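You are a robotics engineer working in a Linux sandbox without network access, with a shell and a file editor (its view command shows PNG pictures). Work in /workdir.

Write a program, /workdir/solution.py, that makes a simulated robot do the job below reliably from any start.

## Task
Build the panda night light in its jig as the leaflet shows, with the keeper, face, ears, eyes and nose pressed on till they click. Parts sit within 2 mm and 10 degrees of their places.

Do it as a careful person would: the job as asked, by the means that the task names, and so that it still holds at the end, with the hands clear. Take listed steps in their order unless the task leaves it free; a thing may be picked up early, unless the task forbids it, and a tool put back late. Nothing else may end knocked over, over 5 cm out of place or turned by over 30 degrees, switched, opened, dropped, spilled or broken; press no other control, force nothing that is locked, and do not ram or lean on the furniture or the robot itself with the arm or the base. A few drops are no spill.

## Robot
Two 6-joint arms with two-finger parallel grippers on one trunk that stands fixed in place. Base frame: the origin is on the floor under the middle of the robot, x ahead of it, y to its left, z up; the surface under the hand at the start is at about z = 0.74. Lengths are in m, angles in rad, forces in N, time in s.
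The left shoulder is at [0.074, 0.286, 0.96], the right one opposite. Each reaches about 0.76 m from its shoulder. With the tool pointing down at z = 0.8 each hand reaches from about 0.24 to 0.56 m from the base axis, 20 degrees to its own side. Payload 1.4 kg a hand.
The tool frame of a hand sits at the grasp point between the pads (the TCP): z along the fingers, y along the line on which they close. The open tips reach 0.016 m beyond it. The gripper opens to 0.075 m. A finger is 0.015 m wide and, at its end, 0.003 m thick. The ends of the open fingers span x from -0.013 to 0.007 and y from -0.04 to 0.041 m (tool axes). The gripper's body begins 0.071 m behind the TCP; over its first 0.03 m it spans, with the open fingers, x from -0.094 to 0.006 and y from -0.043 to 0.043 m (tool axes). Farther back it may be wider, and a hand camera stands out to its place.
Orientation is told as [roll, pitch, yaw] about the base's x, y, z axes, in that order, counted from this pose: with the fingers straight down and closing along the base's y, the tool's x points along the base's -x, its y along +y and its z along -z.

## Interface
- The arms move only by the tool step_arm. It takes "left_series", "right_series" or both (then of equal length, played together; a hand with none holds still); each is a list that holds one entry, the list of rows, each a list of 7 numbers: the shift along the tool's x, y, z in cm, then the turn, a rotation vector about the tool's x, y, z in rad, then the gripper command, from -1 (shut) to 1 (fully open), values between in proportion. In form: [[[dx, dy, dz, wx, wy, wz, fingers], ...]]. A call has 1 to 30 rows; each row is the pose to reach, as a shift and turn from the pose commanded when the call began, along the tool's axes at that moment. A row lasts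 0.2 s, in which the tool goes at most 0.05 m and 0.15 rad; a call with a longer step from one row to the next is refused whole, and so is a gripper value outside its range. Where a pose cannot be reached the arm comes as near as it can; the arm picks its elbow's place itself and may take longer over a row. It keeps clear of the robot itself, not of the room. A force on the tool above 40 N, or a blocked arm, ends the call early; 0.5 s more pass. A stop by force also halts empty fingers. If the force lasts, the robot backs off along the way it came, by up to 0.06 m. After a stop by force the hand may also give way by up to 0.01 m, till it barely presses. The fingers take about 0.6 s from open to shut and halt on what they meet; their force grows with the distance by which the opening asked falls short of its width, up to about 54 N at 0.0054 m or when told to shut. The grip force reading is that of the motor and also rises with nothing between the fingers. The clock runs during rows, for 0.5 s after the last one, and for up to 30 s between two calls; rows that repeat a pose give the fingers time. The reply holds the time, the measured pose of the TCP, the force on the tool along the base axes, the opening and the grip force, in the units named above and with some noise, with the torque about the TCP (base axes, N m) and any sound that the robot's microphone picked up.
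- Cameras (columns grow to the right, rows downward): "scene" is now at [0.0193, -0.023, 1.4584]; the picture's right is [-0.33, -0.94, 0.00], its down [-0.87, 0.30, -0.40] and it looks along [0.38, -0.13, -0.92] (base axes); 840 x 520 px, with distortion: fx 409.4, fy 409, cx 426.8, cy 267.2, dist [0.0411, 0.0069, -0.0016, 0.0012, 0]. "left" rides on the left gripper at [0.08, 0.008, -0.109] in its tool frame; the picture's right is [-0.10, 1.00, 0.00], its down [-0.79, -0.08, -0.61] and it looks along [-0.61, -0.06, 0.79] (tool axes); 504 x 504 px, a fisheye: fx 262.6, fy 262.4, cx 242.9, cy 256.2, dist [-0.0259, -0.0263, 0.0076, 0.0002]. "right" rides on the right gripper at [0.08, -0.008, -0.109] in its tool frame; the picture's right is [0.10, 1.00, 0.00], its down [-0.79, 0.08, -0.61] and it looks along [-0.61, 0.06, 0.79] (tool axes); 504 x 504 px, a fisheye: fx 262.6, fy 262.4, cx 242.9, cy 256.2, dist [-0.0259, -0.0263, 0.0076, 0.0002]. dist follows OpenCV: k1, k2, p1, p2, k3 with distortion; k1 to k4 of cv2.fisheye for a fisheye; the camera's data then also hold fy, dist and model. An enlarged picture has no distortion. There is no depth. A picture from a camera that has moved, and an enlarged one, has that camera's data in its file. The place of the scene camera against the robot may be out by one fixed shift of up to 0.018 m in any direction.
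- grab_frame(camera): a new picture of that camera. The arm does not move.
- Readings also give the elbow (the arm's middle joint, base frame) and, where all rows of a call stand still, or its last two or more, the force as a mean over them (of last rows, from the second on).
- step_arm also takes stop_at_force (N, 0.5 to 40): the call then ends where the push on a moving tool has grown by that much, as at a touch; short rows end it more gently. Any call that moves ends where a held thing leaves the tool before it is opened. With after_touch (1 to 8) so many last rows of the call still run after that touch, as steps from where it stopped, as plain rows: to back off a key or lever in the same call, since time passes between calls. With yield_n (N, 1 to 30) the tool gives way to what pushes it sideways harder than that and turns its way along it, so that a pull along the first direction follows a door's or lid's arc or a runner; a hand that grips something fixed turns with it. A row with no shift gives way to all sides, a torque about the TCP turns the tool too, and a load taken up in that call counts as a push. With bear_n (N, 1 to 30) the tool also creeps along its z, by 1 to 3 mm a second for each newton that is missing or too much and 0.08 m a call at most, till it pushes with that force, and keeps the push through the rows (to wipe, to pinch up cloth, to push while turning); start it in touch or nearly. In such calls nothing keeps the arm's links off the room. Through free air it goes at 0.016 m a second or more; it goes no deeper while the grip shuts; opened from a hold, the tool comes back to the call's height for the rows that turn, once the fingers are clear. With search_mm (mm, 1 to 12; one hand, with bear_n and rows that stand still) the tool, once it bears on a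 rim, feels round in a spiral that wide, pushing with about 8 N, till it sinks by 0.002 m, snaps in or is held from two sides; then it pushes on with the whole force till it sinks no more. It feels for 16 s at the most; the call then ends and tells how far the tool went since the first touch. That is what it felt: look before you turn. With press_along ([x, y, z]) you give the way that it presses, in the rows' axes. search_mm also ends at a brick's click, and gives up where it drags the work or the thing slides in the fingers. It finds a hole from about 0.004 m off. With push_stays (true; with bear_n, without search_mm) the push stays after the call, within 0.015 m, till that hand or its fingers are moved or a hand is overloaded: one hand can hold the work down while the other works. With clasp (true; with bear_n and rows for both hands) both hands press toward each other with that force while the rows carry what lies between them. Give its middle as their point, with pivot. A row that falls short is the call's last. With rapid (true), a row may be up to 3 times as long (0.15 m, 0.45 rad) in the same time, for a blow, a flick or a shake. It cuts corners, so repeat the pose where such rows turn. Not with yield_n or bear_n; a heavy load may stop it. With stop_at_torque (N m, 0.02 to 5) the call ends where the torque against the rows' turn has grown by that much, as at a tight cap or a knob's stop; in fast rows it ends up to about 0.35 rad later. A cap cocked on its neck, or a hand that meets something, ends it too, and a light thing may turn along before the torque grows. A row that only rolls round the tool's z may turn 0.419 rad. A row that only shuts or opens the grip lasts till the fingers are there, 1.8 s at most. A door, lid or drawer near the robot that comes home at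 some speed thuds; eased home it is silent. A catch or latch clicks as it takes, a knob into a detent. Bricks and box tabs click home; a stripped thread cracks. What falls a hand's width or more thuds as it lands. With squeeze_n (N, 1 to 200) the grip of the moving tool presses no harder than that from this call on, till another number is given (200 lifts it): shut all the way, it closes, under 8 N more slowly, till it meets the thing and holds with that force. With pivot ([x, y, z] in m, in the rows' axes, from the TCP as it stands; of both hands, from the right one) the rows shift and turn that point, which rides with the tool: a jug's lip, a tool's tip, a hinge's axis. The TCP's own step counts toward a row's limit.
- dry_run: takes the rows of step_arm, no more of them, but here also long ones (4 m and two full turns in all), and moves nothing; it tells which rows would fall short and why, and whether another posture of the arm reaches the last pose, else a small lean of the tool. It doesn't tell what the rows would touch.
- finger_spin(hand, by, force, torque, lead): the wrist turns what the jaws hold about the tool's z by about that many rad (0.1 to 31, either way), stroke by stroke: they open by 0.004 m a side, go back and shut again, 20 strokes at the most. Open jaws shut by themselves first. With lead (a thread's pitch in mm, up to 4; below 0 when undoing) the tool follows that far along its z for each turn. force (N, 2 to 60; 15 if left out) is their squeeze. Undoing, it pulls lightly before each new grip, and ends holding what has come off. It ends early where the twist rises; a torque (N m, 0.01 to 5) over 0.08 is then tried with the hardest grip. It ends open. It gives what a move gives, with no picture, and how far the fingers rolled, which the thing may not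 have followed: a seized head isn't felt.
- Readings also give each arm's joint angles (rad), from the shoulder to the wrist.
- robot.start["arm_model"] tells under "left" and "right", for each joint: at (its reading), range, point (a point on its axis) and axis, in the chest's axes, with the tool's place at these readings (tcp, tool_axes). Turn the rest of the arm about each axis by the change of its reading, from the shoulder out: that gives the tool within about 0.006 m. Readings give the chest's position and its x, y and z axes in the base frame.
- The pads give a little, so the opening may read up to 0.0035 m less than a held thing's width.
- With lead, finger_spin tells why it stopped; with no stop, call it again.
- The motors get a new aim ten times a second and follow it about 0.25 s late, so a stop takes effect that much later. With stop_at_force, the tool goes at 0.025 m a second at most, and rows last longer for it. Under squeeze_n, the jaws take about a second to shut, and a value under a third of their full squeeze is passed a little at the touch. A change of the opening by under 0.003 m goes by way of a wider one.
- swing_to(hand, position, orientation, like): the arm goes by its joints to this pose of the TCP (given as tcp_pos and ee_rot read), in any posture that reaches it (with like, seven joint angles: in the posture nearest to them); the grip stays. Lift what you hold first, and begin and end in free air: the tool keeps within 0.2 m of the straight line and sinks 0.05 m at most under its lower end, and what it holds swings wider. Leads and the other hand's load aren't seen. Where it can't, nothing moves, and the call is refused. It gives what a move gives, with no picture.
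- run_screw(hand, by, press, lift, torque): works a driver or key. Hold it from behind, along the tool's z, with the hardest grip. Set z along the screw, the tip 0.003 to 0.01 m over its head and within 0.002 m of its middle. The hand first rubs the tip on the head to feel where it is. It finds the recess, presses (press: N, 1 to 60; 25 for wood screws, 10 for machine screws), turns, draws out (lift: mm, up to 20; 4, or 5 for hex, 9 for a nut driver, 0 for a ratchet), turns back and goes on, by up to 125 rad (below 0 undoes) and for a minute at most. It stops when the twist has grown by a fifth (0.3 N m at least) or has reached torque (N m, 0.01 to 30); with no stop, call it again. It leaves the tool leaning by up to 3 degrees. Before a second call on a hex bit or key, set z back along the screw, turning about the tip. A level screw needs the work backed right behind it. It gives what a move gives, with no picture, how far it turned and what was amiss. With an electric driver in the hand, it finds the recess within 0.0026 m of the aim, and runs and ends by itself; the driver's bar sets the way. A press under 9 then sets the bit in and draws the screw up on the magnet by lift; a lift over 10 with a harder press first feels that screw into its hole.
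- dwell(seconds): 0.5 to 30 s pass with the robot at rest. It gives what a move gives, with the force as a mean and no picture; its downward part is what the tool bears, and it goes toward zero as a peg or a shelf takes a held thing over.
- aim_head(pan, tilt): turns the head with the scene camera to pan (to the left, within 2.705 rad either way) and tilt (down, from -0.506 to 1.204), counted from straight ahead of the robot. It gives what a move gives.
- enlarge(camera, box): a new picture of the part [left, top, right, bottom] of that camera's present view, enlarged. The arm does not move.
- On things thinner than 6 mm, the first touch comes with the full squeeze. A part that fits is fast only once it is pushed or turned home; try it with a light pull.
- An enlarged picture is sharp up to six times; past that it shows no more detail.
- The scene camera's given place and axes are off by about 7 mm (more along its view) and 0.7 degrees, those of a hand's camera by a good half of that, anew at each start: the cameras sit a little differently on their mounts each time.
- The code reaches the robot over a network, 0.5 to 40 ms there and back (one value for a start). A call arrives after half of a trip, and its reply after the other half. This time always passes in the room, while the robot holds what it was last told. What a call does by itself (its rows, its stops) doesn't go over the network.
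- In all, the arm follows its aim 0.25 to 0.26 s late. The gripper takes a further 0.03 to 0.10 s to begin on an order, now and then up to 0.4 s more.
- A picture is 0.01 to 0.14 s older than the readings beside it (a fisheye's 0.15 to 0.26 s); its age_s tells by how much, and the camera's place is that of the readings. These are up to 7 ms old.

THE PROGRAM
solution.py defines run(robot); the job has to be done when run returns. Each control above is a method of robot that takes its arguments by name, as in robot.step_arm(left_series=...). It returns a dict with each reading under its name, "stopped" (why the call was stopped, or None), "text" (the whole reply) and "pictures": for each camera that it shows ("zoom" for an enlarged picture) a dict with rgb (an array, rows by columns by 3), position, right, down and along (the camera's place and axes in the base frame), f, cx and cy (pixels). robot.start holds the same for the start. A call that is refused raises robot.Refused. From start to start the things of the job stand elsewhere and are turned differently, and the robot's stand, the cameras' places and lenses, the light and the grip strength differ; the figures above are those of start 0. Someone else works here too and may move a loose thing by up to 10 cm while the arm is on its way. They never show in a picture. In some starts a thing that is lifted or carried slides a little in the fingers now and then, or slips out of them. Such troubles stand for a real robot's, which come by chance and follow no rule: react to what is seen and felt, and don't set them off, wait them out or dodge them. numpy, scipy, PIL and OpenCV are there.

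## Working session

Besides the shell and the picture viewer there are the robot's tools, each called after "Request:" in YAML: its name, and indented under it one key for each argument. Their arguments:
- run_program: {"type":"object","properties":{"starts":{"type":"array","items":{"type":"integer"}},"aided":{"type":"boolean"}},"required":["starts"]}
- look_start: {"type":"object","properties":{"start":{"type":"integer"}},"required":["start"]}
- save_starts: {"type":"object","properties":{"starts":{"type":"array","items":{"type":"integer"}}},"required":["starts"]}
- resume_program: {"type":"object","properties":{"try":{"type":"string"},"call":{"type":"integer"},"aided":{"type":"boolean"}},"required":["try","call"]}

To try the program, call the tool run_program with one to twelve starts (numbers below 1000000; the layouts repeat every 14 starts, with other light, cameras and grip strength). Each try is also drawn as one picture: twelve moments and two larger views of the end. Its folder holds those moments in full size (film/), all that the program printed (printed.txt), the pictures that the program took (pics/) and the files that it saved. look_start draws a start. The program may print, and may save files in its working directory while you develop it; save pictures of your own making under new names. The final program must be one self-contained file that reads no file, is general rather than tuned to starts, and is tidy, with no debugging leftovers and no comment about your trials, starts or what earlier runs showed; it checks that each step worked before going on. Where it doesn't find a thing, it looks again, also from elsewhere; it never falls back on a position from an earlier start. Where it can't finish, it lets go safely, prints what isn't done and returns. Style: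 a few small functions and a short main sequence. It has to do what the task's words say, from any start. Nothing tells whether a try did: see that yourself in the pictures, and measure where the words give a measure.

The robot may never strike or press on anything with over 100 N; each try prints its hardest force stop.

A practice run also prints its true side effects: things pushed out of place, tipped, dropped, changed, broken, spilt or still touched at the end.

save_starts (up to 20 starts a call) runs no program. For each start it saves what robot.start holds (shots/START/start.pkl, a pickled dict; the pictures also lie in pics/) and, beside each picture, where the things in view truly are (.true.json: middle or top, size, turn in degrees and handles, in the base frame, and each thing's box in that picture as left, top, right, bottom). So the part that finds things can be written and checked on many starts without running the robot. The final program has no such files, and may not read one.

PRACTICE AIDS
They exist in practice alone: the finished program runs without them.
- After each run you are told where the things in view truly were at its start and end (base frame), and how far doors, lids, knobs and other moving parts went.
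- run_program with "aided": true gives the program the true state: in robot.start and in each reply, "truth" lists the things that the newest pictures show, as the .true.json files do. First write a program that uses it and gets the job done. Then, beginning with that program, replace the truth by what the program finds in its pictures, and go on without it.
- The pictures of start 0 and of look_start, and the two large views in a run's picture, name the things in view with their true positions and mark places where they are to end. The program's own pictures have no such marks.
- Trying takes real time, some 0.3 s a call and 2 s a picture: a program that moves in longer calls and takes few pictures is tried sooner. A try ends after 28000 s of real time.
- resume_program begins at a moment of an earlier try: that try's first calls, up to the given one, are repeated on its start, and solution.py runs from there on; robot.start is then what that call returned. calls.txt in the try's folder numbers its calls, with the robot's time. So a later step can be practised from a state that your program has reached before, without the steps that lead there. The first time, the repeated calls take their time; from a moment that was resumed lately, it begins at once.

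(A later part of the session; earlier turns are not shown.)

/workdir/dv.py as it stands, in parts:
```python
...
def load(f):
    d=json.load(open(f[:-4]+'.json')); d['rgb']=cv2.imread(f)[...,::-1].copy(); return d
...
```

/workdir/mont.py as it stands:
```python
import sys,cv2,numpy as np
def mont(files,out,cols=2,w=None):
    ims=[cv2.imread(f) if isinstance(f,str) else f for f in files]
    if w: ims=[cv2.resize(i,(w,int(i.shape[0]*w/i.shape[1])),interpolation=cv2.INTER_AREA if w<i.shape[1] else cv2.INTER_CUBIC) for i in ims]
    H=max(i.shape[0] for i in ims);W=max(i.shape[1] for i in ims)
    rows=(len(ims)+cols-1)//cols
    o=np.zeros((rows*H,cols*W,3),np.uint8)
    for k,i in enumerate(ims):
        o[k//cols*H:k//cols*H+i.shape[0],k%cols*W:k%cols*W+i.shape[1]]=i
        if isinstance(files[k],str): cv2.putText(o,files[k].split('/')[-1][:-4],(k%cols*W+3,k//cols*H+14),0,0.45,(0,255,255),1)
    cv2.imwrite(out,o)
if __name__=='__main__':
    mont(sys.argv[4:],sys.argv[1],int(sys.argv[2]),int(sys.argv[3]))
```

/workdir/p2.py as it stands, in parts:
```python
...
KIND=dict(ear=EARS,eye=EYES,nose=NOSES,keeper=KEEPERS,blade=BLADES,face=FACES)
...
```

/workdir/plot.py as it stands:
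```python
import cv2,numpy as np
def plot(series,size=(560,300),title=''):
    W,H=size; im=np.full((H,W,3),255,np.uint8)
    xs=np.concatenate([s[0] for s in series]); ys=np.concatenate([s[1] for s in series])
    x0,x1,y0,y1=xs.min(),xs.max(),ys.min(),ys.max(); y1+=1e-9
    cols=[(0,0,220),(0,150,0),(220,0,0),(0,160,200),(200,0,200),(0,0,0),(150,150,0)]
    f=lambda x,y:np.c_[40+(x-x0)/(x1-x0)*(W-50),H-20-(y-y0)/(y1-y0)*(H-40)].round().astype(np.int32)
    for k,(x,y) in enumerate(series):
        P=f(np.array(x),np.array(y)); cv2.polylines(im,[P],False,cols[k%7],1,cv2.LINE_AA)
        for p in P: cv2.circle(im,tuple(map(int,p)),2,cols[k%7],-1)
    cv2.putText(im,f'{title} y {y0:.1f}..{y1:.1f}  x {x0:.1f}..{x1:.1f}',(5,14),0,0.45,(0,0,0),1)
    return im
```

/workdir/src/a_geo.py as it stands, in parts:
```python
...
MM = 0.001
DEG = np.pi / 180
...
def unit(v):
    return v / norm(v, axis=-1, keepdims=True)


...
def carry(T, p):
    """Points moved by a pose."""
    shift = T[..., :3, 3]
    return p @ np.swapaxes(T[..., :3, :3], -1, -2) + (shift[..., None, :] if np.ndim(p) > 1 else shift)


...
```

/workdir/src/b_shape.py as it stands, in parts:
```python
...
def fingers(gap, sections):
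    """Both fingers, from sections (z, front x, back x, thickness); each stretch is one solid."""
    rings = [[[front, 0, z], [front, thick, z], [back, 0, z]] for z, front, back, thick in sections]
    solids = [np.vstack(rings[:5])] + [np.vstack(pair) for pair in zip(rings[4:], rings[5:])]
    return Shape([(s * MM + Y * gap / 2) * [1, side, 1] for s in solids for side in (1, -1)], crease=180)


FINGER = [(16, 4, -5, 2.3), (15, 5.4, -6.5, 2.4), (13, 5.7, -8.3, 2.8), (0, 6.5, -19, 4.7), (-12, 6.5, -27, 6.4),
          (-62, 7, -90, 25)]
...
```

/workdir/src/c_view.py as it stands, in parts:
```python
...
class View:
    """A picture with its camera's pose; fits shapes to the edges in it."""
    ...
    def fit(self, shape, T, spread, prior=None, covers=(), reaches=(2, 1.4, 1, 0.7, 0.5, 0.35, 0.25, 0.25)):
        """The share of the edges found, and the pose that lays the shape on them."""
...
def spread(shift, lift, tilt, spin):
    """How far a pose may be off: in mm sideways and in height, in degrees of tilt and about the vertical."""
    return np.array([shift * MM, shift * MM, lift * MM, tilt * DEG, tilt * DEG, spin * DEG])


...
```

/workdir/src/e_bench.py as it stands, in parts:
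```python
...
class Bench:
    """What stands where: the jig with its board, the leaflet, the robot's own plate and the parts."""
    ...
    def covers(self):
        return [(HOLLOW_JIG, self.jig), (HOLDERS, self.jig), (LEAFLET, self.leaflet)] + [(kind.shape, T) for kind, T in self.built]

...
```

View /workdir/m.png

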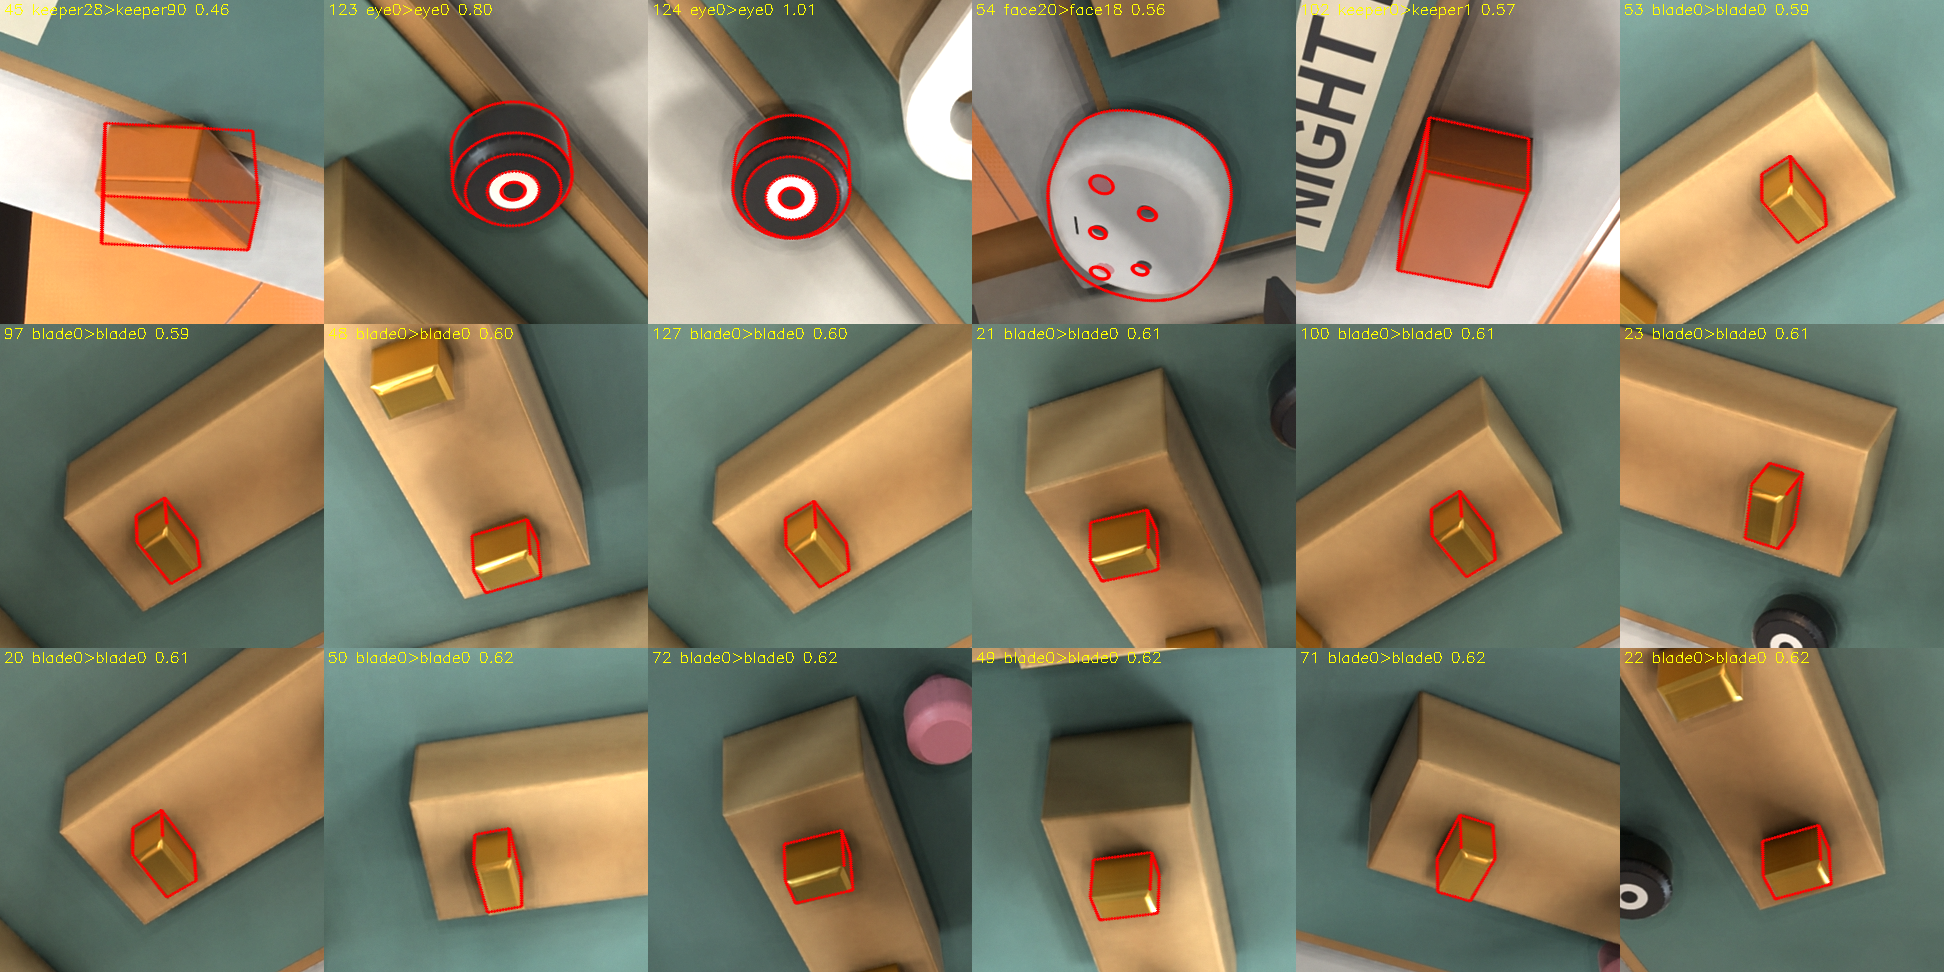

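```bash
cd /workdir; python3 - <<'EOF'
from dv import *
P=pickle.load(open('parts.pkl','rb')); r=pickle.load(open('p2.pkl','rb'))
for x in r:
    if x['i'] in (122,123,124,45,46,47,54,55,56,102,103):
        o=P[x['i']]; print(x['i'],o['name'],o['tilt'],carry(inv(o['jig']),o['true'])/MM,x['err'],[(n,round(float(m),2),int(np.degrees(np.arccos(T[2,2]*.9999))),round(float((inv(o['jig'])@T)[2,3]/MM),1)) for n,m,T in sorted(x['al'],key=lambda a:-a[1])[:4]])
# margin to best other class
M=[]
for x in r:
    al=sorted(x['al'],key=lambda a:-a[1]); n0,m0,T0=al[0]
    oth=[m for n,m,T in al if n!=n0 or T[:3,2]@T0[:3,2]<np.cos(12*DEG)]
    M.append((round(float(m0-max(oth or [0])),2),x['i'],x['name'],round(float(m0),2)))
print(sorted(M)[:14])
EOF
```

```text
45 orange pin keeper 28 [-145.   78.  -20.] [-0.64  0.7  -3.67] [('keeper', 0.46, 89, -23.7), ('keeper', 0.45, 27, -20.4), ('keeper', 0.41, 154, -9.7), ('keeper', 0.41, 154, -9.4)]
46 orange pin keeper 28 [-145.   78.  -20.] [-2.13 -3.92  0.72] [('keeper', 0.76, 25, -24.7), ('keeper', 0.76, 25, -24.6), ('keeper', 0.76, 25, -24.6), ('keeper', 0.76, 25, -24.6)]
47 orange pin keeper 28 [-145.   78.  -20.] [1.28 4.   1.58] [('keeper', 0.79, 30, -23.6), ('keeper', 0.79, 30, -23.6), ('keeper', 0.7, 13, -21.0), ('keeper', 0.7, 13, -21.1)]
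54 white panda face 20 [-135. -182.  -13.] [-0.03  3.06  3.31] [('face', 0.56, 18, -17.3), ('face', 0.52, 0, -20.7), ('face', 0.47, 0, -20.3), ('face', 0.45, 19, -17.1)]
55 white panda face 20 [-135. -182.  -13.] [-3.16 -1.56 -1.07] [('face', 0.87, 19, -21.6), ('face', 0.87, 19, -21.6), ('face', 0.62, 19, -21.6), ('face', 0.62, 19, -21.6)]
56 white panda face 20 [-135. -182.  -13.] [-2.22 -1.2  -1.17] [('face', 0.92, 21, -21.6), ('face', 0.7, 0, -18.1), ('face', 0.7, 0, -18.9), ('face', 0.69, 0, -18.3)]
102 orange pin keeper 0 [-148.  194.  -26.] [1.04 1.92 0.53] [('keeper', 0.57, 0, -31.5), ('keeper', 0.57, 0, -31.5), ('keeper', 0.49, 28, -25.9), ('keeper', 0.49, 28, -25.9)]
103 orange pin keeper 0 [-148.  194.  -26.] [ 5.28 -3.13  0.23] [('keeper', 0.88, 0, -31.8), ('keeper', 0.88, 0, -31.4), ('keeper', 0.88, 0, -31.8), ('keeper', 0.88, 0, -30.7)]
122 panda eye 0 [ 64.  42. -14.] [-1.32  1.75  0.34] [('eye', 0.86, 0, -14.6), ('eye', 0.86, 0, -14.6), ('eye', 0.86, 0, -14.6), ('eye', 0.86, 0, -14.6)]
123 panda eye 0 [ 64.  42. -14.] [ 5.16  6.08 -0.42] [('eye', 0.8, 0, -15.4), ('eye', 0.8, 0, -15.3), ('eye', 0.8, 0, -15.3), ('eye', 0.8, 0, -15.3)]
124 panda eye 0 [ 64.  42. -14.] [ 5.8   2.01 -5.14] [('eye', 1.01, 0, -20.1), ('eye', 1.01, 0, -20.1), ('eye', 1.01, 0, -20.1), ('eye', 1.01, 0, -20.1)]
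[(0.02, 45, 'keeper', 0.46), (0.03, 79, 'keeper', 0.95), (0.04, 54, 'face', 0.56), (0.06, 15, 'keeper', 1.05), (0.06, 80, 'keeper', 1.0), (0.07, 102, 'keeper', 0.57), (0.08, 14, 'nose', 0.94), (0.08, 16, 'keeper', 0.94), (0.08, 78, 'keeper', 1.12), (0.09, 17, 'keeper', 1.01), (0.09, 47, 'keeper', 0.79), (0.09, 57, 'ear', 0.8), (0.11, 12, 'nose', 0.8), (0.12, 11, 'eye', 0.99)]
```

```bash
cd /workdir; cat > p3.py <<'EOF'
from dv import *
from p2 import KIND
P=pickle.load(open('parts.pkl','rb')); r=pickle.load(open('p2.pkl','rb')); E={}
for x in r:
    if x['m']<.58: continue
    o=P[x['i']]; kind=KIND[x['name']]; b=Bench(o['jig'],o['leaflet']); v=View(o['picture'],o['camera'],[(fingers(o['gap'],FINGER),o['tool'])])
    sh=kind.shape; r0=sh.radius; sh.radius=1e3
    T=x['T']
    for _ in range(2): T=v.fit(sh,T,spread(20,20,.3,3),covers=b.covers(),reaches=(.5,.35,.25,.2))[1]
    sh.radius=r0
    e=(carry(T,sh.middle)-o['true'])/MM; ray=unit(o['true']-o['camera'][:3,3]); E.setdefault(x['name'],[]).append((e@ray,norm(np.cross(e,ray)),o['s']))
for k,a in E.items(): a=np.array(a); print(k,'along mean %.1f std %.1f'%(a[:,0].mean(),a[:,0].std()),'across rms %.1f'%np.sqrt((a[:,1]**2).mean()),[(s,a[a[:,2]==s,0].round(1).tolist()) for s in (1,2,10)])
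R=pickle.load(open('cal.pkl','rb'))
for v in R[10]['views']:
    if abs(v['off'][:3]).max()>5 or v['share']<.56: print(v['side'],round(v['share'],2),v['off'])
EOF
python3 p3.py
```

```text
ear along mean 1.5 std 1.8 across rms 2.9 [(1, [1.6, 0.8, 4.8, 0.6, -0.4, -0.1]), (2, [4.8, 4.3, -0.4, 0.4, -0.4, -0.1]), (10, [6.3, 0.7, 2.5, 2.3, 2.6, 0.4])]
face along mean 0.1 std 1.5 across rms 3.4 [(1, [0.9, -0.6, -1.5]), (2, [-2.8, 2.7, 2.4]), (10, [0.2, -0.2, 0.5])]
eye along mean 1.0 std 1.9 across rms 2.6 [(1, [1.7, -1.1, 1.4, 1.0, 1.5, 0.5]), (2, [-2.8, 3.7, 1.4, 0.1, -0.8, -1.4]), (10, [0.5, 1.2, 1.2, 2.1, 2.0, 7.3])]
nose along mean 0.7 std 1.2 across rms 2.7 [(1, [1.6, -0.9, -0.2]), (2, [0.7, 0.9, 2.8]), (10, [])]
keeper along mean -0.9 std 1.9 across rms 3.6 [(1, [1.9, -3.4, -0.2]), (2, [-4.1, -2.7]), (10, [0.2, -2.7, -1.2])]
blade along mean -0.0 std 2.0 across rms 2.0 [(1, [-3.8, 1.0, -0.5, -1.4, 1.8, -2.2]), (2, [0.9, 0.2, 2.5, 2.3, -1.9, 0.0]), (10, [-3.8, 4.9, 1.1])]
left 0.83 [ 0.62 -2.51  5.06 -0.17 -0.92 -0.04]
right 0.77 [0.55 5.45 0.53 0.93 0.35 0.35]
```

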